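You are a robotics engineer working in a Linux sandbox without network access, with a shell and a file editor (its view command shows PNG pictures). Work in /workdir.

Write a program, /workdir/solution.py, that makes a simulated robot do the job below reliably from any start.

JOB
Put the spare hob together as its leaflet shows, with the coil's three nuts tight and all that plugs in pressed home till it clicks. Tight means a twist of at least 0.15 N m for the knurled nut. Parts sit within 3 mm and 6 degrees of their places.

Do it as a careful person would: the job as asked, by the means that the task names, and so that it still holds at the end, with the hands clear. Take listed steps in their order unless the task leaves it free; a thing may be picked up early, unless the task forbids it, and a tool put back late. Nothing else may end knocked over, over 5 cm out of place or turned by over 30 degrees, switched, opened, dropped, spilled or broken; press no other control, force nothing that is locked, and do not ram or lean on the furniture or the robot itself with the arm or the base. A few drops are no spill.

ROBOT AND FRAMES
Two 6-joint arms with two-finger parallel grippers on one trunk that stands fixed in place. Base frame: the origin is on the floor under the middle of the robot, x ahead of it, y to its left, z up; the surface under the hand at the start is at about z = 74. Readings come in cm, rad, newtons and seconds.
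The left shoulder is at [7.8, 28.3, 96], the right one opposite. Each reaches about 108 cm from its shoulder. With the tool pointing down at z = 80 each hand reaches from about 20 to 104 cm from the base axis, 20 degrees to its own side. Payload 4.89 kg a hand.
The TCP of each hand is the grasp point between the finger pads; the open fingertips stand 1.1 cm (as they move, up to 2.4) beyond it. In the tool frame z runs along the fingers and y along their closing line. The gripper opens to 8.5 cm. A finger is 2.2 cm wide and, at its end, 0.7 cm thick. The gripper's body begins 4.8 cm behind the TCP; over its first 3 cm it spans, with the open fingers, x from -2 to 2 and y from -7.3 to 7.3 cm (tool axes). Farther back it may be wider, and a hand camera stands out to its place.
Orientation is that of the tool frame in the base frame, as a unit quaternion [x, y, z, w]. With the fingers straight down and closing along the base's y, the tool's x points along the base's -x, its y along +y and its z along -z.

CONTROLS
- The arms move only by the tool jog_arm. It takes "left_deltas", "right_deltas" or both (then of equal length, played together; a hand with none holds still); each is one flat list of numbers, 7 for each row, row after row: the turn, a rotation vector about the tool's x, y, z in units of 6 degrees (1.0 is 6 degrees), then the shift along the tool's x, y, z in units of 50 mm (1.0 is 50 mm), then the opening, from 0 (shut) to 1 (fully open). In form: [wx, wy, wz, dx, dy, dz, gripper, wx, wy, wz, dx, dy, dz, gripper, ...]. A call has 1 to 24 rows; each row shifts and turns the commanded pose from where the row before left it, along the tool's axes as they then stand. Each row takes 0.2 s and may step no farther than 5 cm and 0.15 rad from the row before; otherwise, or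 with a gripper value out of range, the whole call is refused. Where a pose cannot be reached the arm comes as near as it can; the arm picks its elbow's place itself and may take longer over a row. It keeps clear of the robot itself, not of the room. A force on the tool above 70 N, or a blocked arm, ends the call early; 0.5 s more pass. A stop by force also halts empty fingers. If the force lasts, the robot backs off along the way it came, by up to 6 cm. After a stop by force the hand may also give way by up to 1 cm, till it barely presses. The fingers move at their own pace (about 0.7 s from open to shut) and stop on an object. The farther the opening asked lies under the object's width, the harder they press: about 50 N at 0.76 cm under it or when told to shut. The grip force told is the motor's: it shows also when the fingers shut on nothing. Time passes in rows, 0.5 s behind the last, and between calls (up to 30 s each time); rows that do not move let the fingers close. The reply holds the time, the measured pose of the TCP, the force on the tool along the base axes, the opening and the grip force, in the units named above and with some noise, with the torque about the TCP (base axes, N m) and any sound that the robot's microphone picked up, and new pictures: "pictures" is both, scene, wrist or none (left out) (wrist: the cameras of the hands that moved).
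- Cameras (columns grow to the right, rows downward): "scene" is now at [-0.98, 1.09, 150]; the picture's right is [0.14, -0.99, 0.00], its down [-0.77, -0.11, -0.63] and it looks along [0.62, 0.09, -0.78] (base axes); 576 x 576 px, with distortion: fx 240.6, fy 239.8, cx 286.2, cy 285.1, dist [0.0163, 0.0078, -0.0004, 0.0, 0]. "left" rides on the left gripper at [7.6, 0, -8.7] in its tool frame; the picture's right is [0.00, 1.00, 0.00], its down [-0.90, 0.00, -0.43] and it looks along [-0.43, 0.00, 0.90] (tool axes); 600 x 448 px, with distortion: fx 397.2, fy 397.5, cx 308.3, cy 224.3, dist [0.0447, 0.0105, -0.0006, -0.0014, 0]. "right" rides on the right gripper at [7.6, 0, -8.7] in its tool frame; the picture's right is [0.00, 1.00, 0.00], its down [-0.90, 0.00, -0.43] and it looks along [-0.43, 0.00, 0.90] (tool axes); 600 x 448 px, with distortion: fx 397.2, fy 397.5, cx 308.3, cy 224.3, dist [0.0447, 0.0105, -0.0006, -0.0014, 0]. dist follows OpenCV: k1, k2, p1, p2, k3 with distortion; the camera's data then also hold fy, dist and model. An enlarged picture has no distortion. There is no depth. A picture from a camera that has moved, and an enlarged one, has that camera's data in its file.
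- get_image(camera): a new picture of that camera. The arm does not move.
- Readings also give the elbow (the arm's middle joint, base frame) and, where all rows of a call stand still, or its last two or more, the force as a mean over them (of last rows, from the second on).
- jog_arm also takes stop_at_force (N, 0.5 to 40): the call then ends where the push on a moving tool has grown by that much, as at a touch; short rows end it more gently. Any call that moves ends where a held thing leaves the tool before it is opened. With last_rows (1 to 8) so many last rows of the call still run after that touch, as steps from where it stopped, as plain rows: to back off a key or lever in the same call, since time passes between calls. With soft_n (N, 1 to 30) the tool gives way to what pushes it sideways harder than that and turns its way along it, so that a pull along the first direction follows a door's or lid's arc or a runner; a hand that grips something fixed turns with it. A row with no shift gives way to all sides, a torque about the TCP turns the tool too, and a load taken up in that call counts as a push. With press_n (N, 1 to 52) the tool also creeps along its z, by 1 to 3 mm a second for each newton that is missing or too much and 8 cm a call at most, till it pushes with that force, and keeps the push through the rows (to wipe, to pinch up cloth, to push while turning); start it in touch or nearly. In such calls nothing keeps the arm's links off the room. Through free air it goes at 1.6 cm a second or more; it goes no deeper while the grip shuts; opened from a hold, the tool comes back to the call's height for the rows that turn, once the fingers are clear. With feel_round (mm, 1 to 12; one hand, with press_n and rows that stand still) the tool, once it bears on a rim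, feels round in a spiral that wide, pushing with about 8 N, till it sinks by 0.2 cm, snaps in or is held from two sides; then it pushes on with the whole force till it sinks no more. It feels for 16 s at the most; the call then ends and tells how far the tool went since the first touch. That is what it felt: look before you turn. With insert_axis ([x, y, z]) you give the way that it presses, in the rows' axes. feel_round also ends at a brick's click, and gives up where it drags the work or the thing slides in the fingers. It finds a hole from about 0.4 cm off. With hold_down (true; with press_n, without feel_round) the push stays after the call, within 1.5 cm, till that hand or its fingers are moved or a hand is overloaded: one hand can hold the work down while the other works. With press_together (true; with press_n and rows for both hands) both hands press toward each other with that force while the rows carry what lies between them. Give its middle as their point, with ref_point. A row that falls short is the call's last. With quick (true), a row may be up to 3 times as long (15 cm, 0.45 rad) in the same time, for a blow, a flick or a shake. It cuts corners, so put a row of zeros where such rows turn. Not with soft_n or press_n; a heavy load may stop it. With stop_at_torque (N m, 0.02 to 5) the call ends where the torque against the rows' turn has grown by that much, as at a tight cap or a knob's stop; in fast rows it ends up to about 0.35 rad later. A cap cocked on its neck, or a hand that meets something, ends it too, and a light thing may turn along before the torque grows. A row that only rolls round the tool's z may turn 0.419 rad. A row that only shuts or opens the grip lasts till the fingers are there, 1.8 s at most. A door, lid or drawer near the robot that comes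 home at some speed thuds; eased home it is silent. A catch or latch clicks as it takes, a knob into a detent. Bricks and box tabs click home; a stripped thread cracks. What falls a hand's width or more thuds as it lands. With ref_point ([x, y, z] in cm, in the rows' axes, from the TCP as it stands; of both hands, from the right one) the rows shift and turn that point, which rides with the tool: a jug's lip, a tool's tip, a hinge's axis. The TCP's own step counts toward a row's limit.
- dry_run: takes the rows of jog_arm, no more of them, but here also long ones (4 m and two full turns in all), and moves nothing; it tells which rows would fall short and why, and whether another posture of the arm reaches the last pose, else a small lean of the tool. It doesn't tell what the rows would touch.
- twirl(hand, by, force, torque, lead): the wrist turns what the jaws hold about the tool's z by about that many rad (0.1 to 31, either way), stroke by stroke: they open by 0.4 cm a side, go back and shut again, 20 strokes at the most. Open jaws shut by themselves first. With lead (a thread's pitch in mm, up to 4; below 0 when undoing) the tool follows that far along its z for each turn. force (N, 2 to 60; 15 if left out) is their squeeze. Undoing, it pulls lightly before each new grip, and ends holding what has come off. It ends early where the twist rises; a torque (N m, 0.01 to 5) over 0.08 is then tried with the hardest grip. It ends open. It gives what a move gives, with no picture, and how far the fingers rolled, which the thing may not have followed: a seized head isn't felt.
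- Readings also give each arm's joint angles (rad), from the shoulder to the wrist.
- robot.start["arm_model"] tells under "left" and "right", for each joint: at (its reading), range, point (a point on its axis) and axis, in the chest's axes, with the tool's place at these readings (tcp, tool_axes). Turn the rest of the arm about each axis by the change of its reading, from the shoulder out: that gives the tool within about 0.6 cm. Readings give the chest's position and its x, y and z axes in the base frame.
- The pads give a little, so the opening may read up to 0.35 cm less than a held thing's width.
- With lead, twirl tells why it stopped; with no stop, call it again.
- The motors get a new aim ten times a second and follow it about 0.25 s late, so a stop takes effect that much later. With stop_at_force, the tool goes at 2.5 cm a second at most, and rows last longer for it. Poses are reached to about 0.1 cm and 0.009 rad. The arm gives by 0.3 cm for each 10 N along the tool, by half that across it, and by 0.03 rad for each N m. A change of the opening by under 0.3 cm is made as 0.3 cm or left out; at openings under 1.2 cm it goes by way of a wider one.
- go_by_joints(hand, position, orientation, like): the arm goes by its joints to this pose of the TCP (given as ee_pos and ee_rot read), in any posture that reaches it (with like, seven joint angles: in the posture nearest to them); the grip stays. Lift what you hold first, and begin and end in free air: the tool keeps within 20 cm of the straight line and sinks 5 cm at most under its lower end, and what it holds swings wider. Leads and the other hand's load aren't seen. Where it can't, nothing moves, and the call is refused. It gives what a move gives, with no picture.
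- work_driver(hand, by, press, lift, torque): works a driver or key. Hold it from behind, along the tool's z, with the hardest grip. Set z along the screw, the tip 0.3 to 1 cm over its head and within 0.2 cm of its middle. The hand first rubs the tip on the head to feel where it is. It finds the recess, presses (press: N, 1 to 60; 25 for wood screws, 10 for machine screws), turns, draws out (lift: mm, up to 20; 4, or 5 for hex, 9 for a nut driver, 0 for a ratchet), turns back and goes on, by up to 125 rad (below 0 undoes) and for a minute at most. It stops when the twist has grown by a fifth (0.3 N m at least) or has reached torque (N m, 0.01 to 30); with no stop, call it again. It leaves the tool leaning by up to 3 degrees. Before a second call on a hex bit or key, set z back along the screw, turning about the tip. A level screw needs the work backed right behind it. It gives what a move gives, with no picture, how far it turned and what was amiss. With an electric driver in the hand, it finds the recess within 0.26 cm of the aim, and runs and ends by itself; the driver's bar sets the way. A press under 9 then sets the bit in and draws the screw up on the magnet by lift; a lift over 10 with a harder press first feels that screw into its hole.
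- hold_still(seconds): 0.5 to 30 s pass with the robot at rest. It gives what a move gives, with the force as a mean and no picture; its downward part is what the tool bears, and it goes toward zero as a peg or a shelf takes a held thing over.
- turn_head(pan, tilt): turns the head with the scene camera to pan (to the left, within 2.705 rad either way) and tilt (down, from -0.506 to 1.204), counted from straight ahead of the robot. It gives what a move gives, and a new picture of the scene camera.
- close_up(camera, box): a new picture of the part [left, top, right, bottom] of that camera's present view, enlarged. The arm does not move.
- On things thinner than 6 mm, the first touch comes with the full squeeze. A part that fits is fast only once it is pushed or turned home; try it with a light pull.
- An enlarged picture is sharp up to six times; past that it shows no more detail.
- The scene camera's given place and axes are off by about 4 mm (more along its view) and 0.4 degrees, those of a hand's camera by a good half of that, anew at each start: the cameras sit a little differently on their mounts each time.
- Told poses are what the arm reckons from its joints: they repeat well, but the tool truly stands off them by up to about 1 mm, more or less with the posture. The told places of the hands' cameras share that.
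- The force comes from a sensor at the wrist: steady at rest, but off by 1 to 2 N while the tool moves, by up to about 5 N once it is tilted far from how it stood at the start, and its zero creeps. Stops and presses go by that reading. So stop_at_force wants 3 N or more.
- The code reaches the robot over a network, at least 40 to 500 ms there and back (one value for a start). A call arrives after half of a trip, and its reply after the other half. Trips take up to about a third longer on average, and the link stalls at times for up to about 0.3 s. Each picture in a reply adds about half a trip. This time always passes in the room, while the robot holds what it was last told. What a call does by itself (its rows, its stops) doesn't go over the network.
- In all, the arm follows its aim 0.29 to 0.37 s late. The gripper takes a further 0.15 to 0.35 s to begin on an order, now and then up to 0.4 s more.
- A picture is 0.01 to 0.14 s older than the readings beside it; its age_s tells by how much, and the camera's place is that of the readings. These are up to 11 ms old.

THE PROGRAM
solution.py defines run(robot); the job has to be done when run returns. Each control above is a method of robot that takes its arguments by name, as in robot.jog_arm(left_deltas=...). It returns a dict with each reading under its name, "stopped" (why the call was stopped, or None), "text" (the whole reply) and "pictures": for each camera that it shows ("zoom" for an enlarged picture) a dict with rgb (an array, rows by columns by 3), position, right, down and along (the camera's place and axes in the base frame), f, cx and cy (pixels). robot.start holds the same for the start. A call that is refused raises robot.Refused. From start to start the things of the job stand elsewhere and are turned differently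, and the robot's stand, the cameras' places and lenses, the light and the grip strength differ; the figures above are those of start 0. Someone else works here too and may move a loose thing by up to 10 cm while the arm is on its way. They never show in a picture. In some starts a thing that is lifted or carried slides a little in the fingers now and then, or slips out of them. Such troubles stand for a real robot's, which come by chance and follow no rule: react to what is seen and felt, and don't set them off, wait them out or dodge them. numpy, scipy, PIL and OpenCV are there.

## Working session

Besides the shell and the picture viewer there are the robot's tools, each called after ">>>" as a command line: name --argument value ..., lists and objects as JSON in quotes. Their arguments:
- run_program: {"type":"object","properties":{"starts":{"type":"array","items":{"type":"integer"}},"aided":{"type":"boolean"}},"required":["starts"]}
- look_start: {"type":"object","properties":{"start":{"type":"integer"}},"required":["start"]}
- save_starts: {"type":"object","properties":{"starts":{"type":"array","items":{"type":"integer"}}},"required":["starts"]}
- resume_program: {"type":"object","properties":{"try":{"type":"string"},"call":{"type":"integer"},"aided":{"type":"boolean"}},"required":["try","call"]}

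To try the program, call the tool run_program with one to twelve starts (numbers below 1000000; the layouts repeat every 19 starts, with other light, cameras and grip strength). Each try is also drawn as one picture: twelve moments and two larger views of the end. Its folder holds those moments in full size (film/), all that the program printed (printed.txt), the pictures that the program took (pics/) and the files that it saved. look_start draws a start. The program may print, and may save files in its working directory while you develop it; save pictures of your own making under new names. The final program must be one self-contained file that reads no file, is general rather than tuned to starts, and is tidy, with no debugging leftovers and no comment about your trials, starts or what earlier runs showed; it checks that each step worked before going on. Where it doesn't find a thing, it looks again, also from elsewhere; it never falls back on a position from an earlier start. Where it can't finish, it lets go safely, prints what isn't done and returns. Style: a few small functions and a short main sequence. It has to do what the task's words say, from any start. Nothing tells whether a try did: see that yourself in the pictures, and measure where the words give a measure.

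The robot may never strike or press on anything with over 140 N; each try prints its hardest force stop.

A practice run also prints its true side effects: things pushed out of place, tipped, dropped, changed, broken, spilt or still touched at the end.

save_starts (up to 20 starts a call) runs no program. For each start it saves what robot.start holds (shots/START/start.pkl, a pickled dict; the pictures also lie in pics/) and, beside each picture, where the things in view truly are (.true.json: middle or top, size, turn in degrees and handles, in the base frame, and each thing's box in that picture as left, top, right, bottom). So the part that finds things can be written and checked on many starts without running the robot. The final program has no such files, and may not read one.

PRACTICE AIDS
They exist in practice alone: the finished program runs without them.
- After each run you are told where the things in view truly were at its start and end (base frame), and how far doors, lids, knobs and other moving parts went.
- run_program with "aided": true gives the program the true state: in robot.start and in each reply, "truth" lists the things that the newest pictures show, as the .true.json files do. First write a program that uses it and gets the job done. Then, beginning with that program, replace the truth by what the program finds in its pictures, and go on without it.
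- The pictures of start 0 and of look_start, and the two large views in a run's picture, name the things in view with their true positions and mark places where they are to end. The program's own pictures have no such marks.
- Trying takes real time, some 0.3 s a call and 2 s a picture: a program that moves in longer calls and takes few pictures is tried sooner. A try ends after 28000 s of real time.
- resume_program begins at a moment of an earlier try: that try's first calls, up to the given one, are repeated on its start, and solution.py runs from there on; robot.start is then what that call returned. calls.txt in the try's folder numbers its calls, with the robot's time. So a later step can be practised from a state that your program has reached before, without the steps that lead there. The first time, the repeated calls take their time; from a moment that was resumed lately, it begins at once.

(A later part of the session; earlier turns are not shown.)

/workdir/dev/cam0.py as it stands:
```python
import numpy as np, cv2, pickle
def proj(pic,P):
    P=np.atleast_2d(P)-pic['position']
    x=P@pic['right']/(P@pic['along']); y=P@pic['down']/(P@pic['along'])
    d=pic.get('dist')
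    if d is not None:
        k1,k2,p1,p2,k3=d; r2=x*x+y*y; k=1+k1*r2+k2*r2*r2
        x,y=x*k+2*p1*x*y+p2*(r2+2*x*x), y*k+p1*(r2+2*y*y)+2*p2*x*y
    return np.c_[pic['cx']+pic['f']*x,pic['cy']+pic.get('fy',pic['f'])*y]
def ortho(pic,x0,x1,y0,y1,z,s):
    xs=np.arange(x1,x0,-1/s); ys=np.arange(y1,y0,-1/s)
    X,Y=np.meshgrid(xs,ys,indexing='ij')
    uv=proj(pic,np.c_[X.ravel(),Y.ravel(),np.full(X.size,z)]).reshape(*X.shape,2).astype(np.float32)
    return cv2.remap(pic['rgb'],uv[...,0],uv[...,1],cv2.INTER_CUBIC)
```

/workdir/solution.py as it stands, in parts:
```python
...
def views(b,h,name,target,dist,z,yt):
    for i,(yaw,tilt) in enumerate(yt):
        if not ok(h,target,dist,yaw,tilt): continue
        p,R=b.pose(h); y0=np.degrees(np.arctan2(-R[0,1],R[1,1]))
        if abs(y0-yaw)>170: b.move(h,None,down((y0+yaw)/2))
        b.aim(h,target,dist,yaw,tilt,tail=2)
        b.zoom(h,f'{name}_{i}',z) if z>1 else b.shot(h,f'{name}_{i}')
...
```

View /workdir/tmp/a.png

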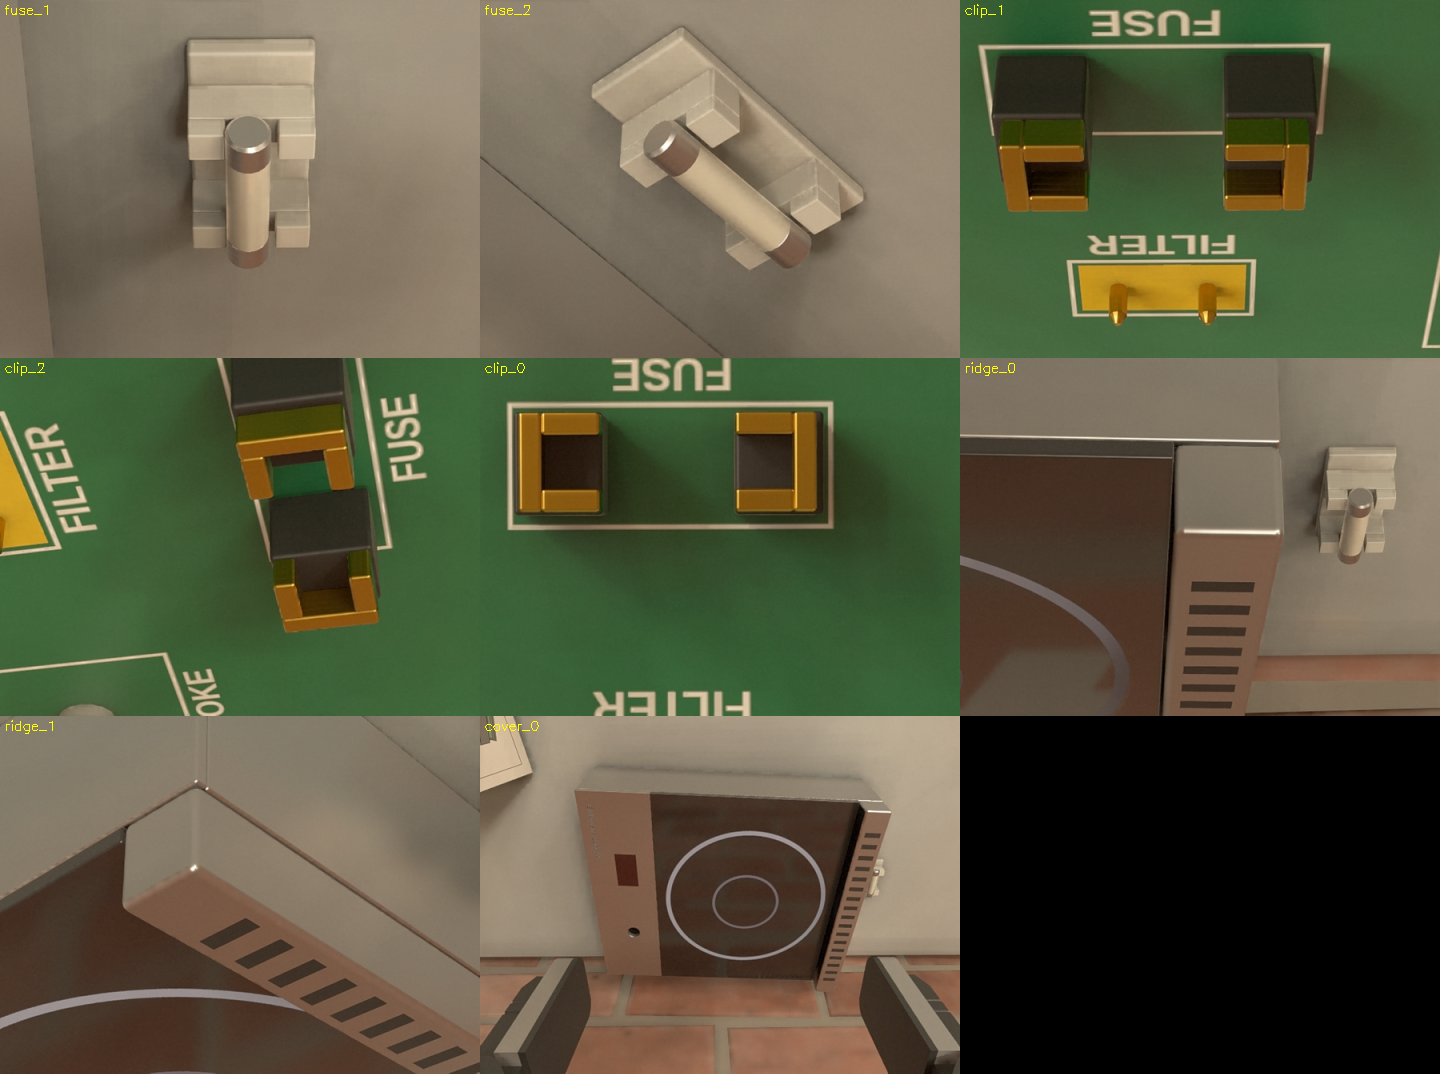

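View /workdir/tmp/b.png

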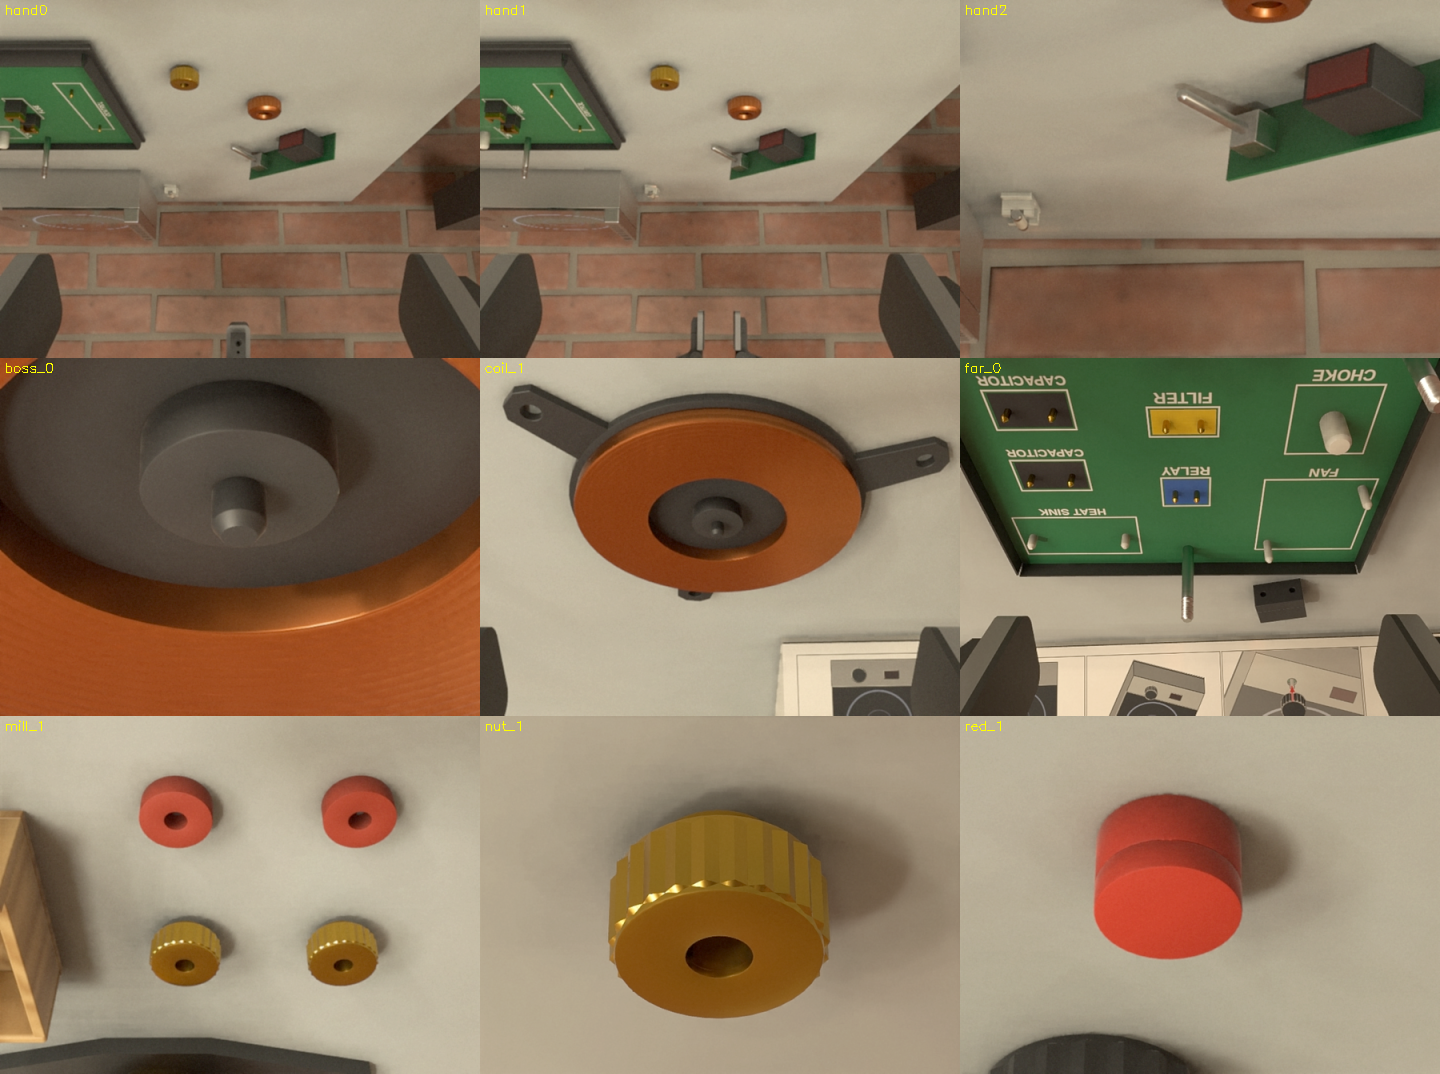

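```bash
cd /workdir; cat > tmp/o.py <<'E'
import sys; sys.path.insert(0,'dev')
from cam0 import *
acc=None
for i in range(6):
    p=pickle.load(open(f'runs/003_start0/board_top{i}.pkl','rb'))
    im=ortho(p,61,87,3,25,74.5,40)
    acc=im if acc is None else np.where((acc.sum(2)>0)[...,None]&(cv2.erode((acc.sum(2)>0).astype(np.uint8),np.ones((7,7)))[...,None]>0),acc,im)
g=acc.min(2); m=((g>110)&(acc[...,2]>100)).astype(np.uint8)
cs,h=cv2.findContours(m,cv2.RETR_CCOMP,cv2.CHAIN_APPROX_NONE)
for c,hh in zip(cs,h[0]):
    if cv2.contourArea(c)>2000:
        (u,v),wh,a=cv2.minAreaRect(c)
        if a>45: wh=wh[::-1];a-=90
        print('inner' if hh[3]>=0 else 'outer',round(87-v/40,2),round(25-u/40,2),np.round(np.array(wh[::-1])/40,2),round(a,2))
cv2.imwrite('tmp/a.png',acc[:,:,::-1])
E
python3 tmp/o.py
```

```text
outer 63.19 13.34 [ 2.29 10.78] -0.2
inner 63.18 13.33 [ 2.22 10.7 ] -0.19
outer 73.15 7.16 [1.97 3.41] -0.44
inner 73.14 7.16 [1.88 3.32] 0.0
outer 73.74 13.37 [1.55 3.01] -0.48
inner 73.74 13.38 [1.48 2.9 ] 0.0
outer 73.72 19.59 [3.55 3.52] 0.0
inner 73.72 19.59 [3.45 3.48] 0.0
outer 76.76 7.18 [1.98 3.4 ] 0.0
inner 76.76 7.19 [1.88 3.32] 0.0
outer 77.89 13.4 [1.97 2.35] -0.0
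inner 77.87 13.4 [1.89 2.3 ] -0.94
outer 81.21 7.61 [3.12 6.42] 0.0
inner 81.21 7.6 [3.02 6.35] 0.0
outer 82.66 10.12 [ 8.68 14.2 ] 0.0
```

```bash
cd /workdir; mkdir -p src; cat > src/10_geometry.py <<'E'
import cv2
import numpy as np
from scipy.optimize import least_squares
from scipy.spatial import cKDTree
from scipy.spatial.transform import Rotation

# Lengths are in cm and angles in degrees. A pose is a 4 x 4 matrix.
X, Y, Z = np.eye(3)


class Trouble(Exception):
    """A step did not work."""


# ---------------------------------------------------------------- poses

def shift(x=0.0, y=0.0, z=0.0):
    pose = np.eye(4)
    pose[:3, 3] = x, y, z
    return pose


def turn(vector):
    pose = np.eye(4)
    pose[:3, :3] = Rotation.from_rotvec(np.radians(vector)).as_matrix()
    return pose


def turn_of(pose):
    return np.degrees(Rotation.from_matrix(pose[:3, :3]).as_rotvec())


def flat(x, y, z, yaw=0.0):
    return shift(x, y, z) @ turn(Z * yaw)


def yaw_of(pose):
    """Heading of a pose, taken from its y axis."""
    return np.degrees(np.arctan2(-pose[0, 1], pose[1, 1]))


def nudged(pose, step):
    """The pose shifted by step[:3] and turned about its origin by step[3:], in outer axes."""
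    return shift(*(pose[:3, 3] + step[:3])) @ turn(step[3:]) @ shift(*-pose[:3, 3]) @ pose


def apply(pose, points):
    return np.asarray(points, float) @ pose[:3, :3].T + pose[:3, 3]


def wrapped(angle, period=360.0):
    return (angle + period / 2) % period - period / 2


inv = np.linalg.inv
norm = np.linalg.norm


# ---------------------------------------------------------------- shapes

def box(x, y, bottom, top, length, width):
    return False, np.array([x, y, (bottom + top) / 2]), np.array([length, width, top - bottom]) / 2


def rod(x, y, bottom, top, diameter):
    return True, np.array([x, y, (bottom + top) / 2]), np.array([diameter, diameter, top - bottom]) / 2


def segment(a, b, pitch):
    """Points and tangents along a straight edge, without its ends."""
    count = max(2, round(norm(b - a) / pitch))
    points = a + (b - a) * ((np.arange(count) + 0.5) / count)[:, None]
    return np.c_[points, np.tile((b - a) / norm(b - a), (count, 1))]


def circle(x, y, z, diameter, pitch=0.1):
    angle = np.linspace(0, 2 * np.pi, max(12, round(np.pi * diameter / pitch)), endpoint=False)
    c, s = np.cos(angle), np.sin(angle)
    return np.c_[x + c * diameter / 2, y + s * diameter / 2, z + 0 * c, -s, c, 0 * c]


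def rectangle(x, y, z, length, width, pitch=0.2):
    corners = np.array([[1, 1, 0], [-1, 1, 0], [-1, -1, 0], [1, -1, 0]]) * [length / 2, width / 2, 0] + [x, y, z]
    return np.vstack([segment(corners[i - 1], corners[i], pitch) for i in range(4)])


def blocked(points, eye, solids):
    """Which points have a solid between them and the eye."""
    way = eye - points + 1e-9
    hit = np.zeros(len(points), bool)
    for is_round, middle, half in solids:
        start, half = points - middle, half - 0.015
        ends = np.sort([(-half - start) / way, (half - start) / way], axis=0)
        near, far = ends[0].max(1), ends[1].min(1)
        if is_round:
            a, b = (way[:, :2] ** 2).sum(1), (way[:, :2] * start[:, :2]).sum(1)
            root = np.sqrt(np.maximum(b * b - a * ((start[:, :2] ** 2).sum(1) - half[0] ** 2), 0))
            near, far = np.maximum(near, (-b - root) / a), np.minimum(far, (-b + root) / a)
        hit |= (near < far) & (far > 0)
    return hit


class Shape:
    """Boxes and upright rods, with further edges (marks) and thin bright lines drawn on them.

    The plain solids hide what is behind them, but their own edges are not looked for.
    """

    def __init__(self, solids=(), marks=(), lines=(), plain=(), pitch=0.12):
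        self.solids, self.pitch = list(solids) + list(plain), pitch
        self.rods = [solid for solid in solids if solid[0]]
        self.lines = np.vstack([np.zeros((0, 6)), *lines])
        edges = [np.zeros((0, 6)), *marks]
        for is_round, middle, half in solids:
            for z in (middle[2] - half[2], middle[2] + half[2]):
                edges.append(circle(*middle[:2], z, 2 * half[0], pitch) if is_round
                             else rectangle(*middle[:2], z, *2 * half[:2], pitch))
            if not is_round:
                edges += [segment(middle + half * [i, j, -1], middle + half * [i, j, 1], pitch)
                          for i in (-1, 1) for j in (-1, 1)]
        self.edges = np.vstack(edges)

    def outline(self, eye):
        """Points, tangents and is-a-line flags of the edges that an eye (in the shape's axes) sees."""
        edges = [self.lines, self.edges]
        for _, middle, half in self.rods:
            away = eye - middle
            if norm(away[:2]) > 1.2 * half[0]:
                for side in (-1, 1):
                    angle = np.arctan2(away[1], away[0]) + side * np.arccos(half[0] / norm(away[:2]))
                    rim = middle + half[0] * np.array([np.cos(angle), np.sin(angle), 0])
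                    edges.append(segment(rim - half[2] * Z, rim + half[2] * Z, self.pitch))
        edges = np.vstack(edges)
        seen = ~blocked(edges[:, :3], eye, self.solids)
        return edges[seen, :3], edges[seen, 3:], (np.arange(len(edges)) < len(self.lines))[seen]
E
cat > src/20_vision.py <<'E'


# ---------------------------------------------------------------- fitting shapes to pictures

class View:
    """An undistorted picture, its camera's pose and the solids that stand in its way."""

    def __init__(self, picture, mount=np.eye(4), screens=()):
        axes = np.array([picture["right"], picture["down"], picture["along"]]).T
        self.told = shift(*picture["position"])
        self.told[:3, :3] = Rotation.from_matrix(axes).as_matrix()
        self.pose = self.told @ mount
        self.f, self.centre = picture["f"], np.array([picture["cx"], picture["cy"]])
        self.rgb = picture["rgb"].astype(np.float32)
        self.size = np.array(self.rgb.shape[1::-1])
        self.screens = list(screens)
        self.blurs = {}

    @property
    def eye(self):
        return self.pose[:3, 3]

    def project(self, points):
        local = apply(inv(self.pose), points)
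        return self.centre + self.f * local[..., :2] / np.maximum(local[..., 2:], 1e-3)

    def ground(self, pixels, z):
        """Where the rays through these pixels meet the level z."""
        flat_rays = (np.asarray(pixels, float) - self.centre) / self.f
        rays = np.concatenate([flat_rays, np.ones_like(flat_rays[..., :1])], -1) @ self.pose[:3, :3].T
        return self.eye + rays * (z - self.eye[2]) / rays[..., 2:]

    def scale(self, point):
        """Pixels per cm at a point."""
        return self.f / max(apply(inv(self.pose), point)[2], 1.0)

    def shows(self, points, margin=3):
        pixels = self.project(points)
        seen = ((pixels > margin) & (pixels < self.size - 1 - margin)).all(1)
        for pose, solids in self.screens:
            seen &= ~blocked(apply(inv(pose), points), apply(inv(pose), self.eye), solids)
        return seen

    def tones(self, blur):
        """The picture on a scale that weighs dark and light edges alike."""
        blur = round(2 ** (round(2 * np.log2(blur)) / 2), 2)
        if blur not in self.blurs:
            self.blurs[blur] = cv2.GaussianBlur(np.log(self.rgb + 0.25 * np.median(self.rgb) + 5), (0, 0), blur)
        return self.blurs[blur]

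    def outline(self, shape, pose):
        """The visible edge points of a shape, with their pixels, normals there and line flags."""
        points, tangents, is_line = shape.outline(apply(inv(pose), self.eye))
        seen = self.shows(apply(pose, points))
        points, tangents, is_line = points[seen], tangents[seen], is_line[seen]
        pixels = self.project(apply(pose, points))
        along = self.project(apply(pose, points + 0.01 * tangents)) - pixels
        return points, pixels, along[:, ::-1] * [-1, 1] / (norm(along, axis=1)[:, None] + 1e-9), is_line


def sample(image, pixels):
    pixels = pixels.astype(np.float32)
    return cv2.remap(image, pixels[..., 0], pixels[..., 1], cv2.INTER_LINEAR, borderMode=cv2.BORDER_REPLICATE)


def match(view, shape, pose, reach):
    """For each visible edge point: the nearby edge in the picture, its normal and its strength (0 to 1)."""
    points, pixels, normals, is_line = view.outline(shape, pose)
    if len(points) == 0:
        return points, pixels, normals, np.zeros(0)
    scale = view.scale(apply(pose, points.mean(0)))
    step = max(reach * scale / 8, 0.5)
    offsets = np.arange(-10, 11) * step
    blur = max(0.7 * step, 0.8, 0.012 * scale)
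    spots = pixels[:, None] + normals[:, None] * offsets[:, None]
    along = (normals[:, ::-1] * [-1, 1])[:, None] * 1.5 * blur
    tones = sum(sample(view.tones(blur), spots + side * along) for side in (-1, 0, 1)) / 3
    response = norm(tones[:, 2:] - tones[:, :-2], axis=2) * blur / step
    if is_line.any():
        wide = max(blur, 0.035 * scale)
        across = normals[is_line, None] * 2 * wide
        mid, left, right = (sample(view.tones(wide), spots[is_line, 1:-1] + side * across).sum(2) for side in (0, -1, 1))
        response[is_line] = np.maximum(2 * mid - left - right - 0.5 * abs(left - right), 0) / 3
    peaks = (response[:, 1:-1] >= response[:, :-2]) & (response[:, 1:-1] > response[:, 2:])
    worth = peaks * np.sqrt(response[:, 1:-1]) * np.exp(-0.5 * (np.arange(-8, 9) / 6) ** 2)
    best, rows = worth.argmax(1) + 1, np.arange(len(points))
    before, top, after = (response[rows, best + k] for k in (-1, 0, 1))
    fine = np.clip(0.5 * (before - after) / np.minimum(before - 2 * top + after, -1e-9), -0.5, 0.5)
    strength = np.clip((top - 0.02) / 0.1, 0, 1) * (worth.max(1) > 0)
    return points, pixels + normals * ((best - 9 + fine) * step)[:, None], normals, strength


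def misfit(view, pose, found):
    """How far (cm) each matched edge lies from where the pose puts it."""
    points, pixels, normals, _ = found
    placed = apply(pose, points)
    return ((view.project(placed) - pixels) * normals).sum(1) / view.scale(placed.mean(0))


ON_TABLE = np.array([3, 3, 0, 0, 0, 30.0])


def fit(views, shape, pose, slack=ON_TABLE, reaches=(0.4, 0.3, 0.2, 0.12, 0.07, 0.05)):
    """Refine a pose on the edges in some views. Slack says how far each of its six values may be off.

    Returns the pose and the share of the shape's edges that was found in place.
    """
    free, moved = np.flatnonzero(slack), np.zeros(6)
    for reach in reaches:
        matches = [(view, match(view, shape, nudged(pose, moved), reach)) for view in views]
        matches = [(view, found) for view, found in matches if len(found[0]) > 8]
        if not matches:
            return pose, 0.0
        strength = np.concatenate([found[3] for _, found in matches])

        def errors(step):
            return np.concatenate([misfit(view, nudged(pose, step), found) for view, found in matches])

        for _ in range(3):
            error = errors(moved)
            slopes = np.array([errors(moved + 0.01 * np.eye(6)[k]) - error for k in free]).T / 0.01
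            weighted = slopes.T * strength / (1 + (3 * error / reach) ** 2) ** 2 / 0.06 ** 2
            prior = 1 / slack[free] ** 2
            moved[free] -= np.linalg.solve(weighted @ slopes + np.diag(prior), weighted @ error + prior * moved[free])
    near = max(0.04, 1.0 / min(view.scale(pose[:3, 3]) for view, _ in matches))
    return nudged(pose, moved), float(np.mean(strength * np.exp(-0.5 * (errors(moved) / near) ** 2)))
E
cat > dev/meas.py <<'E'
import sys,glob,pickle,os
for f in sorted(glob.glob('/workdir/src/[12]*.py')): exec(compile(open(f).read(),f,'exec'))
CAM=np.eye(4); CAM[:3,:3]=np.array([[0,1,0],[-.902,0,-.432],[-.432,0,.902]]).T; CAM[:3,3]=7.6,0,-8.7
def fingers(gap):
    tip=1.1+np.sqrt(5.75**2-(gap/2-.567)**2)-4.4
    return [b for s in(-1,1) for b in(box(0,s*(gap/2+.45),tip-4,tip+.15,2.6,1.2),box(0,s*(gap/2+1.8),tip-7,tip-1.5,4,3.2))]
def load(n,mount=np.eye(4),run='005_start0'):
    d=pickle.load(open(f'/workdir/runs/{run}/{n}.pkl','rb')); v=View(d,mount)
    T=shift(*d['pose'][0]); T[:3,:3]=d['pose'][1]; v.tool=T
    v.screens=[(T,fingers(8.5))]; v.name=n; return v
def draw(v,items,gamma=.75):
    im=(255*(np.clip(v.rgb[:,:,::-1],0,255)/255.)**gamma).astype(np.uint8).copy()
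    for sh,T in items:
        for u in v.outline(sh,T)[1]: cv2.circle(im,tuple((u*16).astype(int)),13,(255,0,255),-1,cv2.LINE_AA,4)
    cv2.putText(im,getattr(v,'name',''),(4,14),0,.45,(0,255,255),1)
    return im
def save(ims,cols=3,sc=1,f='/workdir/tmp/a.png'):
    H=max(i.shape[0] for i in ims);W=max(i.shape[1] for i in ims);rows=(len(ims)+cols-1)//cols
    M=np.zeros((H*rows,W*cols,3),np.uint8)
    for k,i in enumerate(ims): M[k//cols*H:k//cols*H+i.shape[0],k%cols*W:k%cols*W+i.shape[1]]=i
    cv2.imwrite(f,cv2.resize(M,None,fx=sc,fy=sc,interpolation=cv2.INTER_AREA))
E
cat > tmp/cal.py <<'E'
exec(open('dev/meas.py').read())
np.set_printoptions(precision=3,suppress=True,linewidth=160)
F=np.array([[-7.5,0,2.25,10.74],[-.5,-6.2,1.93,3.36],[.1,0,1.52,2.95],[.1,6.2,3.5,3.5],[3.1,-6.2,1.93,3.36],[4.25,0,1.93,2.32],[7.6,-5.75,3.07,6.38],[6.0,6.4,5.4,5.4],[-4.7,0,1.8,4.7]])
F[0,0]=63.19-73.64
def board(F,z=.5): return Shape(lines=[rectangle(x,y,z,l,w,.25) for x,y,l,w in F])
vs=[load(f'board_top{i}',run='003_start0') for i in range(6)]
T=flat(73.64,13.38,74,-.3)
save([draw(v,[(board(F),T)]) for v in vs],2,.6)
E
python3 tmp/cal.py
```

```text
(no output)
```

View /workdir/tmp/a.png

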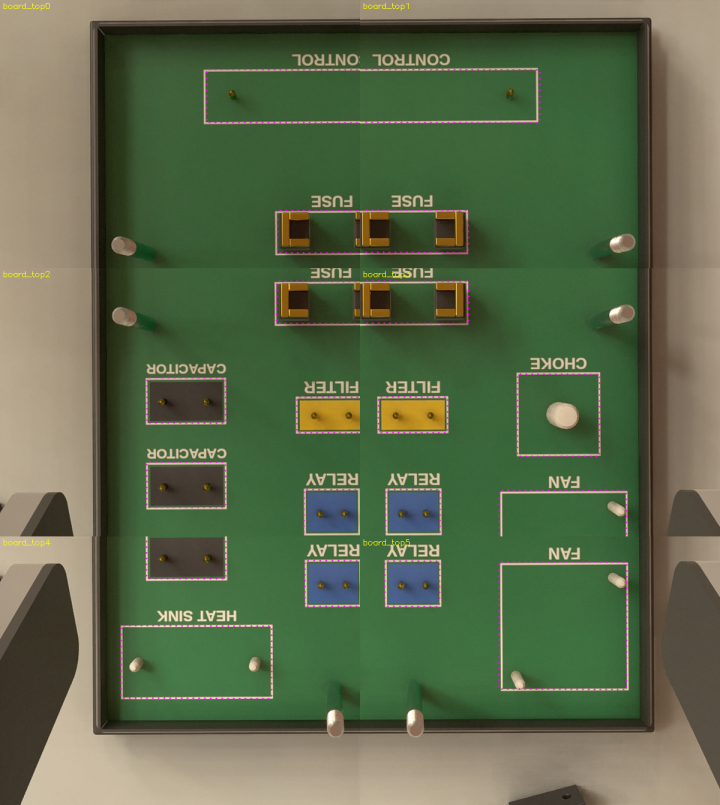

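```bash
cd /workdir; cat > tmp/cal.py <<'E'
exec(open('dev/meas.py').read())
np.set_printoptions(precision=3,suppress=True,linewidth=160)
F=np.array([[-10.45,0,2.25,10.74],[-.5,-6.2,1.93,3.36],[.1,0,1.52,2.95],[.1,6.2,3.5,3.5],[3.1,-6.2,1.93,3.36],[4.25,0,1.93,2.32],[7.6,-5.75,3.07,6.38],[6.0,6.4,5.4,5.4],[-4.7,0,1.8,4.7]])
N=12
def pts(F):
    out=[]
    for x,y,l,w in F:
        c=np.array([[1,1,0],[-1,1,0],[-1,-1,0],[1,-1,0]])*[l/2,w/2,0]+[x,y,0]
        for i in range(4): out.append(segment(c[i-1],c[i],norm(c[i]-c[i-1])/N))
    return np.vstack(out)
vs=[load(f'board_top{i}',run='003_start0') for i in range(6)]+[load(f'cal_{i}') for i in range(10)]+[load(f'near_{i}') for i in range(2)]+[load(f'far_{i}') for i in range(4)]
T0=flat(73.64,13.38,74.5,-.3)
def M(p): return shift(*p[:3])@turn(p[3:6])
p=np.r_[np.zeros(12),F.ravel()]
occl=[box(-4.7,s*1.6,0,1.8,1.5,1.3) for s in(-1,1)]
for reach in(.4,.3,.15,.1):
    T=nudged(T0,p[6:12]); P=pts(p[12:].reshape(-1,4)); sh=Shape(lines=[P],plain=occl); tree=cKDTree(P[:,:3])
    ms=[]
    for v in vs:
        v.pose=v.told@M(p); m=match(v,sh,T,reach); ms.append((tree.query(m[0])[1],m))
    def res(q):
        T=nudged(T0,q[6:12]); P=pts(q[12:].reshape(-1,4)); o=[]
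        for v,(i,m) in zip(vs,ms):
            v.pose=v.told@M(q); o.append(misfit(v,T,(P[i,:3],)+m[1:])*m[3])
        G=q[12:].reshape(-1,4)
        return np.r_[np.concatenate(o),(G[2,0]-.1)*10,G[2,1]*10,(G[5,1]-G[0,1])*10]
    r=least_squares(res,p,loss='cauchy',f_scale=reach/3); p=r.x
    print(reach,'mount',p[:6],'board',p[6:12],np.median(abs(r.fun)))
T=nudged(T0,p[6:12]); F=p[12:].reshape(-1,4)
# per view free pose, refine frames
print(T[:3,3]);print(F)
sh=Shape(lines=[pts(F)],plain=occl)
for v in vs:
    v.pose=v.told@M(p); T2,s=fit([v],sh,T,np.array([1,1,1,3,3,3.]),(.2,.1,.07,.05))
    print(v.name,(T2-T)[:3,3],turn_of(T2@inv(T)),round(s,2))
pickle.dump((p,T,F),open('tmp/cal0.pkl','wb'))
E
time python3 tmp/cal.py
```

```text
0.4 mount [-0.074 -0.015  0.164 -0.019 -0.095  0.066] board [-0.058 -0.151  0.636  0.141 -0.625  0.355] 0.017055383745728674
0.3 mount [-0.151 -0.054  0.215 -0.167  0.045  0.298] board [-0.036 -0.171  0.838  0.035 -0.172  0.237] 0.009203274044538929
0.15 mount [-0.15  -0.046  0.226 -0.153  0.045  0.303] board [-0.033 -0.171  0.846  0.015 -0.14   0.232] 0.008184621341969001
0.1 mount [-0.149 -0.052  0.23  -0.162  0.041  0.314] board [-0.032 -0.171  0.843  0.02  -0.142  0.22 ] 0.007996253098174224
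[73.608 13.209 75.343]
[[-10.087   0.005   2.148  10.335]
 [ -0.501  -5.99    1.845   3.243]
 [  0.1     0.      1.447   2.842]
 [  0.108   6.      3.359   3.362]
 [  2.992  -5.989   1.845   3.242]
 [  4.092   0.007   1.838   2.217]
 [  7.281  -5.591   2.943   6.134]
 [  5.896   6.196   5.154   5.158]
 [ -4.484   0.      1.73    4.541]]
board_top0 [0.006 0.012 0.019] [-0.021 -0.051  0.008] 1.0
board_top1 [0.013 0.013 0.024] [-0.068 -0.063 -0.004] 1.0
board_top2 [0.004 0.012 0.004] [ 0.126 -0.117  0.001] 1.0
board_top3 [0.006 0.011 0.007] [-0.146 -0.186 -0.036] 1.0
board_top4 [0.003 0.008 0.012] [ 0.175 -0.079  0.034] 1.0
board_top5 [-0.008  0.017  0.048] [-0.325 -0.064 -0.098] 1.0
cal_0 [0.016 0.006 0.004] [ 0.031 -0.027  0.   ] 0.99
cal_1 [-0.008 -0.006  0.002] [-0.04   0.008 -0.021] 0.99
cal_2 [ 0.002 -0.007 -0.037] [-0.067 -0.024 -0.014] 1.0
cal_3 [ 0.    -0.012  0.009] [-0.06  -0.031  0.016] 1.0
cal_4 [0.007 0.01  0.004] [-0.017 -0.046  0.001] 1.0
cal_5 [-0.032  0.003 -0.03 ] [-0.056 -0.038  0.001] 1.0
cal_6 [-0.016 -0.012  0.003] [ 0.04  -0.004  0.005] 1.0
cal_7 [-0.013  0.001 -0.008] [0.047 0.001 0.005] 1.0
cal_8 [ 0.002  0.015 -0.013] [ 0.08  -0.     0.006] 0.98
cal_9 [-0.01   0.002  0.011] [-0.013  0.054 -0.023] 0.97
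near_0 [-0.023 -0.011  0.035] [0.001 0.028 0.016] 0.95
near_1 [-0.032 -0.024  0.025] [-0.044  0.033 -0.006] 0.96
far_0 [-0.011 -0.011  0.019] [-0.006  0.007  0.007] 0.99
far_1 [-0.002 -0.005  0.005] [ 0.078  0.014 -0.004] 0.98
far_2 [ 0.002  0.001 -0.004] [-0.077  0.033 -0.015] 0.97
far_3 [ 0.005  0.034 -0.016] [ 0.006 -0.008  0.005] 1.0
real	0m4.991s
user	0m7.592s
sys	0m0.255s
```

```bash
cd /workdir; cat >> dev/meas.py <<'E'
np.set_printoptions(precision=3,suppress=True,linewidth=160)
def M(p): return shift(*p[:3])@turn(p[3:6])
def dims(vs,fn,par,T0,free=(0,1,5),reaches=(.3,.2,.12,.08,.05),fixed={},quiet=False):
    names=list(par); p=np.r_[np.zeros(6),[par[k] for k in names]]; p0=p.copy()
    idx=list(free)+list(range(6,len(p)))
    mk=lambda q: fn(**dict(zip(names,q[6:])),**fixed)
    for reach in reaches:
        sh=mk(p); T=nudged(T0,p[:6]); ms=[match(v,sh,T,reach) for v in vs]
        def res(z):
            q=p.copy(); q[idx]=z; sh2=mk(q); T2=nudged(T0,q[:6]); o=[]
            for v,m in zip(vs,ms):
                if len(m[0])==0: continue
                P,px,n,_=v.outline(sh2,T2); i=cKDTree(np.c_[P,.3*n*n[:,:1],.3*n[:,1]**2]).query(np.c_[m[0],.3*m[2]*m[2][:,:1],.3*m[2][:,1]**2])[1]
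                o.append(((px[i]-m[1])*n[i]).sum(1)/v.scale(T2[:3,3])*m[3])
            return np.r_[np.concatenate(o),(z-p0[idx])*.05]
        def jac(z):
            return np.array([(res(z+.01*e)-res(z-.01*e))/.02 for e in np.eye(len(z))]).T
        r=least_squares(res,p[idx],jac,loss='cauchy',f_scale=reach/4,max_nfev=4); p[idx]=r.x
    T=nudged(T0,p[:6]); sh=mk(p)
    if not quiet: print(T[:3,3],turn_of(T).round(2),{k:round(float(x),3) for k,x in zip(names,p[6:])},'score',[round(fit([v],sh,T,reaches=(.05,))[1],2) for v in vs])
    return sh,T
E
cat > tmp/cal2.py <<'E'
exec(open('dev/meas.py').read())
p,T,F=pickle.load(open('tmp/cal0.pkl','rb')); ML=M(p)
sh=Shape(lines=[rectangle(x,y,0,l,w,.25) for x,y,l,w in F])
vs=[load(f'rcal_{i}') for i in range(5)]
q=np.zeros(12)
for reach in(.6,.4,.2,.1):
    for v in vs: v.pose=v.told@M(q)
    ms=[match(v,sh,nudged(T,q[6:]),reach) for v in vs]
    def res(q):
        o=[]
        for v,m in zip(vs,ms): v.pose=v.told@M(q); o.append(misfit(v,nudged(T,q[6:]),m)*m[3])
        return np.concatenate(o)
    q=least_squares(res,q,loss='cauchy',f_scale=reach/3).x
print(q); MR=M(q)
pickle.dump((ML,MR,T),open('tmp/mounts.pkl','wb'))
E
python3 tmp/cal2.py
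cat > tmp/d1.py <<'E'
exec(open('dev/meas.py').read())
ML,MR,TB=pickle.load(open('tmp/mounts.pkl','rb'))
ims=[]
def go(name,n,mt,fn,par,T,show=(1,),**k):
    vs=[load(f'{name}_{i}',mt) for i in n]; print(name,end=' ')
    sh,T=dims(vs,fn,par,T,**k); ims.extend(draw(vs[i],[(sh,T)]) for i in show)
def centre(name,mt,z,col):
    v=load(name,mt); m=col(v.rgb); ys,xs=np.nonzero(m); return v.ground([xs.mean(),ys.mean()],z)
go('choke',range(3),ML,lambda d,z0,z1,dt,di,zt:Shape([rod(0,0,z0,z1,d)],[circle(0,0,zt,dt),circle(0,0,zt,di)]),dict(d=3,z0=.2,z1=1.2,dt=2.6,di=1.5,zt=1.4),flat(47.6,14.1,74),free=(0,1),show=(0,1))
go('nut',range(3),ML,lambda d,z0,z1,dt,di,zt,d0:Shape([rod(0,0,z0,z1,d),rod(0,0,0,z0,d0)],[circle(0,0,zt,dt),circle(0,0,zt,di)]),dict(d=2.05,z0=.3,z1=1.3,dt=1.85,di=.6,zt=1.4,d0=1.4),flat(45.5,-8.3,74),free=(0,1))
go('spacer',range(2),MR,lambda d,h,di:Shape([rod(0,0,0,h,d)],[circle(0,0,h,di)]),dict(d=1.6,h=2.8,di=.8),flat(50.2,-20.1,74),free=(0,1))
go('relay',range(3),MR,lambda l,w,h,s:Shape([box(0,0,0,h,l,w)],[rectangle(0,0,s,l,w)]),dict(l=2,w=1.6,h=1.8,s=.8),flat(48.4,-26.1,74,-9))
go('filt',range(3),MR,lambda l,w,h,a,d:Shape([box(0,0,0,h,l,w)],[circle(a,0,0,d),circle(-a,0,0,d)]),dict(l=2.6,w=1.2,h=1.7,a=.7,d=.35),flat(49.8,-30.4,74.6,62)@turn(X*90)@shift(0,0,-.85),free=(0,1,2,5))
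c=centre('red_0',MR,75,lambda i:i[...,0]>2*i[...,1])
go('red',range(3),MR,lambda d,h:Shape([rod(0,0,0,h,d)]),dict(d=1.5,h=1.3),flat(*c[:2],74),free=(0,1))
c=centre('knob_0',MR,75.5,lambda i:i.max(2)<80)
go('knob',range(3),MR,lambda d,h,dt,h1:Shape([rod(0,0,0,h1,d)],[circle(0,0,h,dt)]),dict(d=2.8,h=1.6,dt=2.6,h1=1.5),flat(*c[:2],74),free=(0,1))
go('fan',range(2),MR,lambda l,h,a,d,D,hub,hh:Shape([box(0,0,0,h,l,l)],[circle(i*a,j*a,h,d) for i in(-1,1) for j in(-1,1)]+[circle(0,0,h,D),circle(0,0,hh,hub)]),dict(l=5,h=1.5,a=1.95,d=.55,D=4.4,hub=1.8,hh=1.5),flat(67.8,-12.7,74,96))
go('sink',[1,2,3],MR,lambda l,w,t,f,h,a,d:Shape([box(0,0,0,t,l,w)]+[box(0,y,t,h,f,.17) for y in np.linspace(-1,1,6)*(w/2-.085)],[circle(i*a,0,t,d) for i in(-1,1)]),dict(l=6,w=2.8,t=.4,f=3.4,h=2.4,a=2.4,d=.55),flat(92.6,-28.7,74,5),show=(0,1))
c=centre('coil_1',MR,75,lambda i:i[...,0]>2*i[...,1])
go('coil',[1,2,3],MR,lambda D,t,Do,Di,h,b,hb,pn,hp,a,d:Shape([rod(0,0,0,t,D),rod(0,0,t,hb,b),rod(0,0,hb,hp,pn)],[circle(0,0,h,Do),circle(0,0,h,Di)]+[circle(a*np.cos(k),a*np.sin(k),t,d) for k in np.radians([0,120,240])]),dict(D=11,t=.4,Do=10.6,Di=5.2,h=1,b=2,hb=1.1,pn=.5,hp=1.7,a=8.6,d=.75),flat(*c[:2],74,-9),show=(0,),reaches=(.6,.4,.3,.2,.12,.08))
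save(ims,4,.6)
E
time python3 tmp/d1.py
```

```text
[ 0.242  0.087  0.31   0.068  0.088  0.061 -0.173  0.048 -0.168 -0.016  0.009  0.063]
choke [47.719 14.059 74.   ] [0. 0. 0.] {'d': 3.011, 'z0': 0.474, 'z1': 1.383, 'dt': 3.007, 'di': 1.055, 'zt': 1.4} score [0.95, 0.82, 0.81]
nut [45.535 -8.387 74.   ] [0. 0. 0.] {'d': 2.156, 'z0': 0.639, 'z1': 1.59, 'dt': 2.162, 'di': 0.642, 'zt': 1.584, 'd0': 1.28} score [0.92, 0.9, 0.86]
spacer [ 50.218 -20.168  74.   ] [0. 0. 0.] {'d': 1.597, 'h': 2.824, 'di': 0.737} score [0.99, 0.95]
relay [ 48.391 -26.14   74.   ] [ 0.    0.   -9.45] {'l': 1.985, 'w': 1.586, 'h': 1.794, 's': 0.823} score [0.89, 0.95, 0.93]
filt [ 49.057 -30.05   74.669] [80.28 48.32 48.32] {'l': 2.588, 'w': 1.154, 'h': 1.661, 'a': 0.7, 'd': 0.353} score [0.9, 0.98, 0.94]
red [ 55.595 -12.453  74.   ] [0. 0. 0.] {'d': 1.678, 'h': 1.124} score [0.99, 0.92, 0.8]
knob [ 61.012 -13.592  74.   ] [0. 0. 0.] {'d': 3.187, 'h': 1.761, 'dt': 3.175, 'h1': 1.799} score [0.87, 0.73, 0.65]
fan [ 67.794 -12.717  74.   ] [ 0.   0.  95.9] {'l': 4.97, 'h': 1.516, 'a': 2.004, 'd': 0.498, 'D': 4.406, 'hub': 1.804, 'hh': 1.51} score [0.96, 0.91]
sink [ 92.534 -28.719  74.   ] [0.   0.   5.29] {'l': 5.968, 'w': 2.758, 't': 0.545, 'f': 3.524, 'h': 2.452, 'a': 2.415, 'd': 0.501} score [0.9, 0.84, 0.85]
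coil [79.93  -9.664 74.   ] [ 0.    0.   -8.89] {'D': 10.152, 't': 0.242, 'Do': 10.407, 'Di': 5.102, 'h': 0.512, 'b': 3.059, 'hb': 0.921, 'pn': 1.734, 'hp': 1.468, 'a': 8.502, 'd': 0.078} score [0.24, 0.23, 0.35]
real	0m18.428s
user	0m22.185s
sys	0m0.131s
```

View /workdir/tmp/a.png

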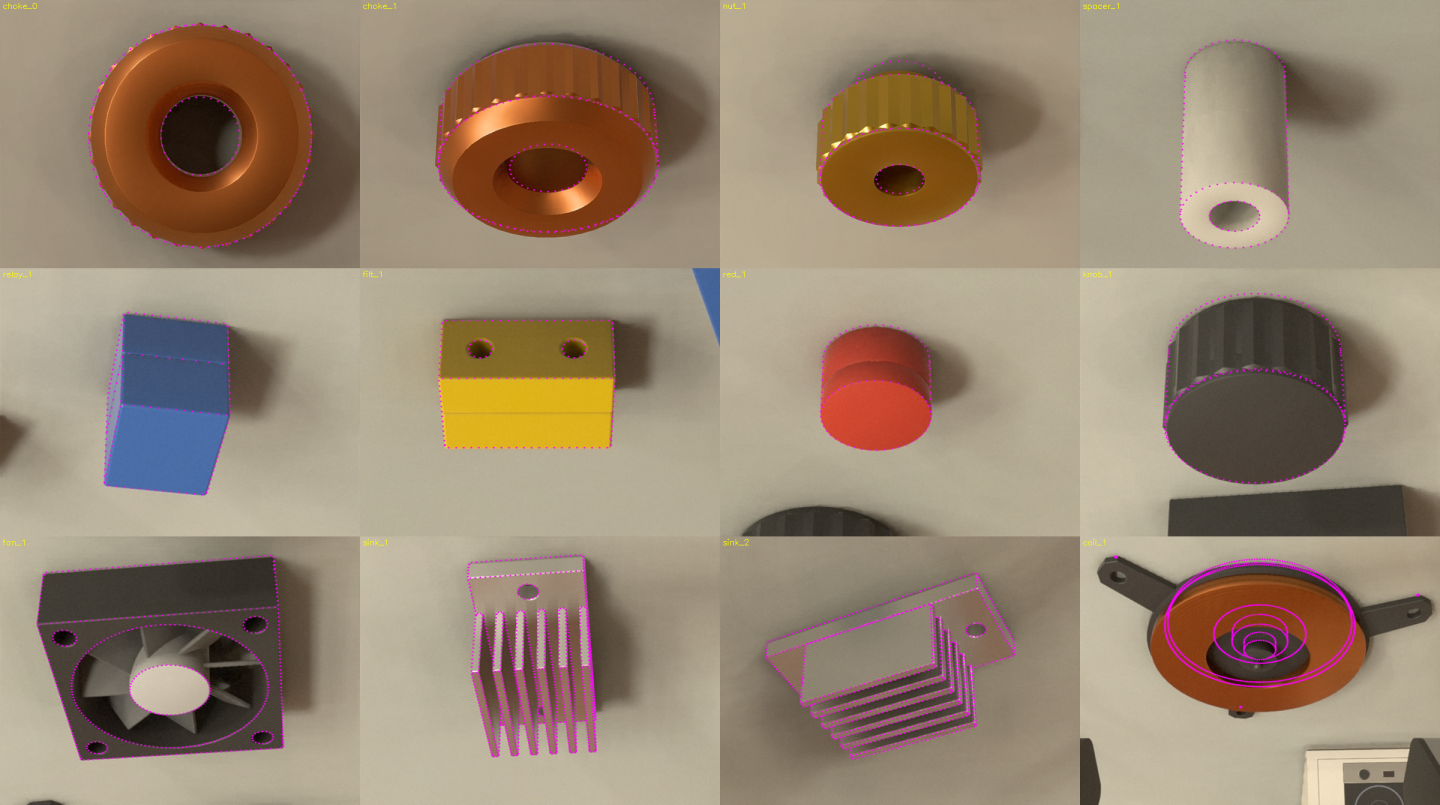

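```bash
cd /workdir; cat > tmp/d2.py <<'E'
exec(open('dev/meas.py').read())
ML,MR,TB=pickle.load(open('tmp/mounts.pkl','rb'))
ims=[]; ZL=74.17
def go(names,mt,fn,par,T,show=(1,),**k):
    vs=[load(n,mt) for n in names]; print(names[0],end=' ')
    sh,T=dims(vs,fn,par,T,**k); ims.extend(draw(vs[i],[(sh,T)]) for i in show); return T
def N(n,l): return [f'{n}_{i}' for i in l]
W=(.6,.4,.3,.2,.12,.08)
go(N('coil',[1,2,3])+N('boss',[0,1]),MR,lambda D,t,Do,Di,h,b,hb,pn,hp,a,d,ta:Shape([rod(0,0,0,t,D),rod(0,0,t,hb,b),rod(0,0,hb,hp,pn)],[circle(0,0,h,Do),circle(0,0,h,Di)]+[circle(a*np.cos(k),a*np.sin(k),ta,d) for k in np.radians([0,120,240])]),dict(D=11.2,t=.5,Do=11,Di=5.2,h=1.1,b=2,hb=1.1,pn=.5,hp=1.6,a=8.6,d=.75,ta=.4),flat(80.3,-9.6,74,-9),show=(0,3),reaches=W)
def ctl(L,Wd,z1,t,l,w,bx,bl,bw,bh,px,pw,ph,sd,sh,a,d):
    return Shape([box(0,0,z1,z1+t,L,Wd),box(0,0,0,z1,l,w),box(bx,0,z1+t,bh,bl,bw),box(px,0,z1+t,ph,pw,pw),rod(px,0,ph,sh,sd)],[circle(a,0,0,d),circle(-a,0,0,d)])
T=flat(45.6,25.2,75.2+.17,45)@turn(X*100)@shift(0,0,-3.45)
go(N('ctl',range(5)),ML,ctl,dict(L=12.4,Wd=3.2,z1=1.2,t=.16,l=10,w=1.8,bx=-3,bl=3.6,bw=2,bh=4.9,px=4,pw=1.5,ph=2.5,sd=.5,sh=6.8,a=4,d=.35),T,free=range(6),show=(0,1,3,4),reaches=W)
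def cov(L,Wd,h,rw,rh,gy,cy,D1,D2,hx,hy,hd,wx,wl,ww):
    return Shape([box(0,0,0,h,L,Wd),box(L/2-rw/2,0,h,rh,rw,Wd)],[segment(np.array([gy,-Wd/2,h]),np.array([gy,Wd/2,h]),.4),circle(hx,hy,h,hd),rectangle(hx,wx,h,wl,ww),circle(cy,0,h,D1-.22,.3),circle(cy,0,h,D1+.22,.3),circle(cy,0,h,D2-.12,.3),circle(cy,0,h,D2+.12,.3)],pitch=.4)
go(N('cover',range(5))+N('ridge',range(3)),ML,cov,dict(L=23.8,Wd=20,h=5.6,rw=1.8,rh=7.4,gy=-6.2,cy=1.5,D1=14,D2=6,hx=-9,hy=-4,hd=1,wx=3,wl=1.8,ww=3.2),flat(75.9,46.7,ZL,177),show=(0,1,5),reaches=(1,.8)+W)
def fus(d,l,c): return Shape([rod(0,0,-l/2,l/2,d)],[circle(0,0,s*c,d) for s in(-1,1)])
T=go(N('fuse',[1,2,3,4]),ML,fus,dict(d=.63,l=3.2,c=1.05),flat(60.8,47.8,75.2+.17,-90)@turn(Y*90)@turn(Y*9),free=range(5),show=(0,1,3)); print(T[:3,2])
save(ims,4,.6)
E
time python3 tmp/d2.py
```

```text
coil_1 [80.606 -9.661 74.   ] [ 0.    0.   -9.51] {'D': 11.222, 't': 0.022, 'Do': 11.82, 'Di': 5.154, 'h': 1.272, 'b': 1.824, 'hb': 0.972, 'pn': 0.49, 'hp': 1.387, 'a': 8.804, 'd': 1.005, 'ta': 0.353} score [0.33, 0.22, 0.35, 0.58, 0.2]
ctl_0 [43.299 27.508 76.027] [94.42 38.73 32.48] {'L': 12.373, 'Wd': 3.11, 'z1': 1.194, 't': 0.208, 'l': 9.939, 'w': 1.755, 'bx': -2.974, 'bl': 3.547, 'bw': 1.948, 'bh': 4.778, 'px': 3.975, 'pw': 1.576, 'ph': 2.767, 'sd': 0.174, 'sh': 6.714, 'a': 3.986, 'd': 0.354} score [0.86, 0.92, 0.78, 0.86, 0.78]
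cover_0 [76.046 46.599 74.17 ] [  0.     0.   177.01] {'L': 23.772, 'Wd': 19.902, 'h': 5.847, 'rw': 2.0, 'rh': 7.304, 'gy': -6.177, 'cy': 1.797, 'D1': 14.05, 'D2': 6.025, 'hx': -8.588, 'hy': -3.985, 'hd': 1.126, 'wx': 2.977, 'wl': 1.778, 'ww': 3.179} score [0.75, 0.76, 0.75, 0.69, 0.78, 0.62, 0.5, 0.7]
fuse_1 [60.848 47.762 75.443] [ 70.88  70.95 -68.28] {'d': 0.64, 'l': 2.981, 'c': 1.015} score [0.97, 0.8, 0.13, 0.69]
[-0.    -0.999 -0.038]
real	0m40.917s
user	0m45.695s
sys	0m0.169s
```

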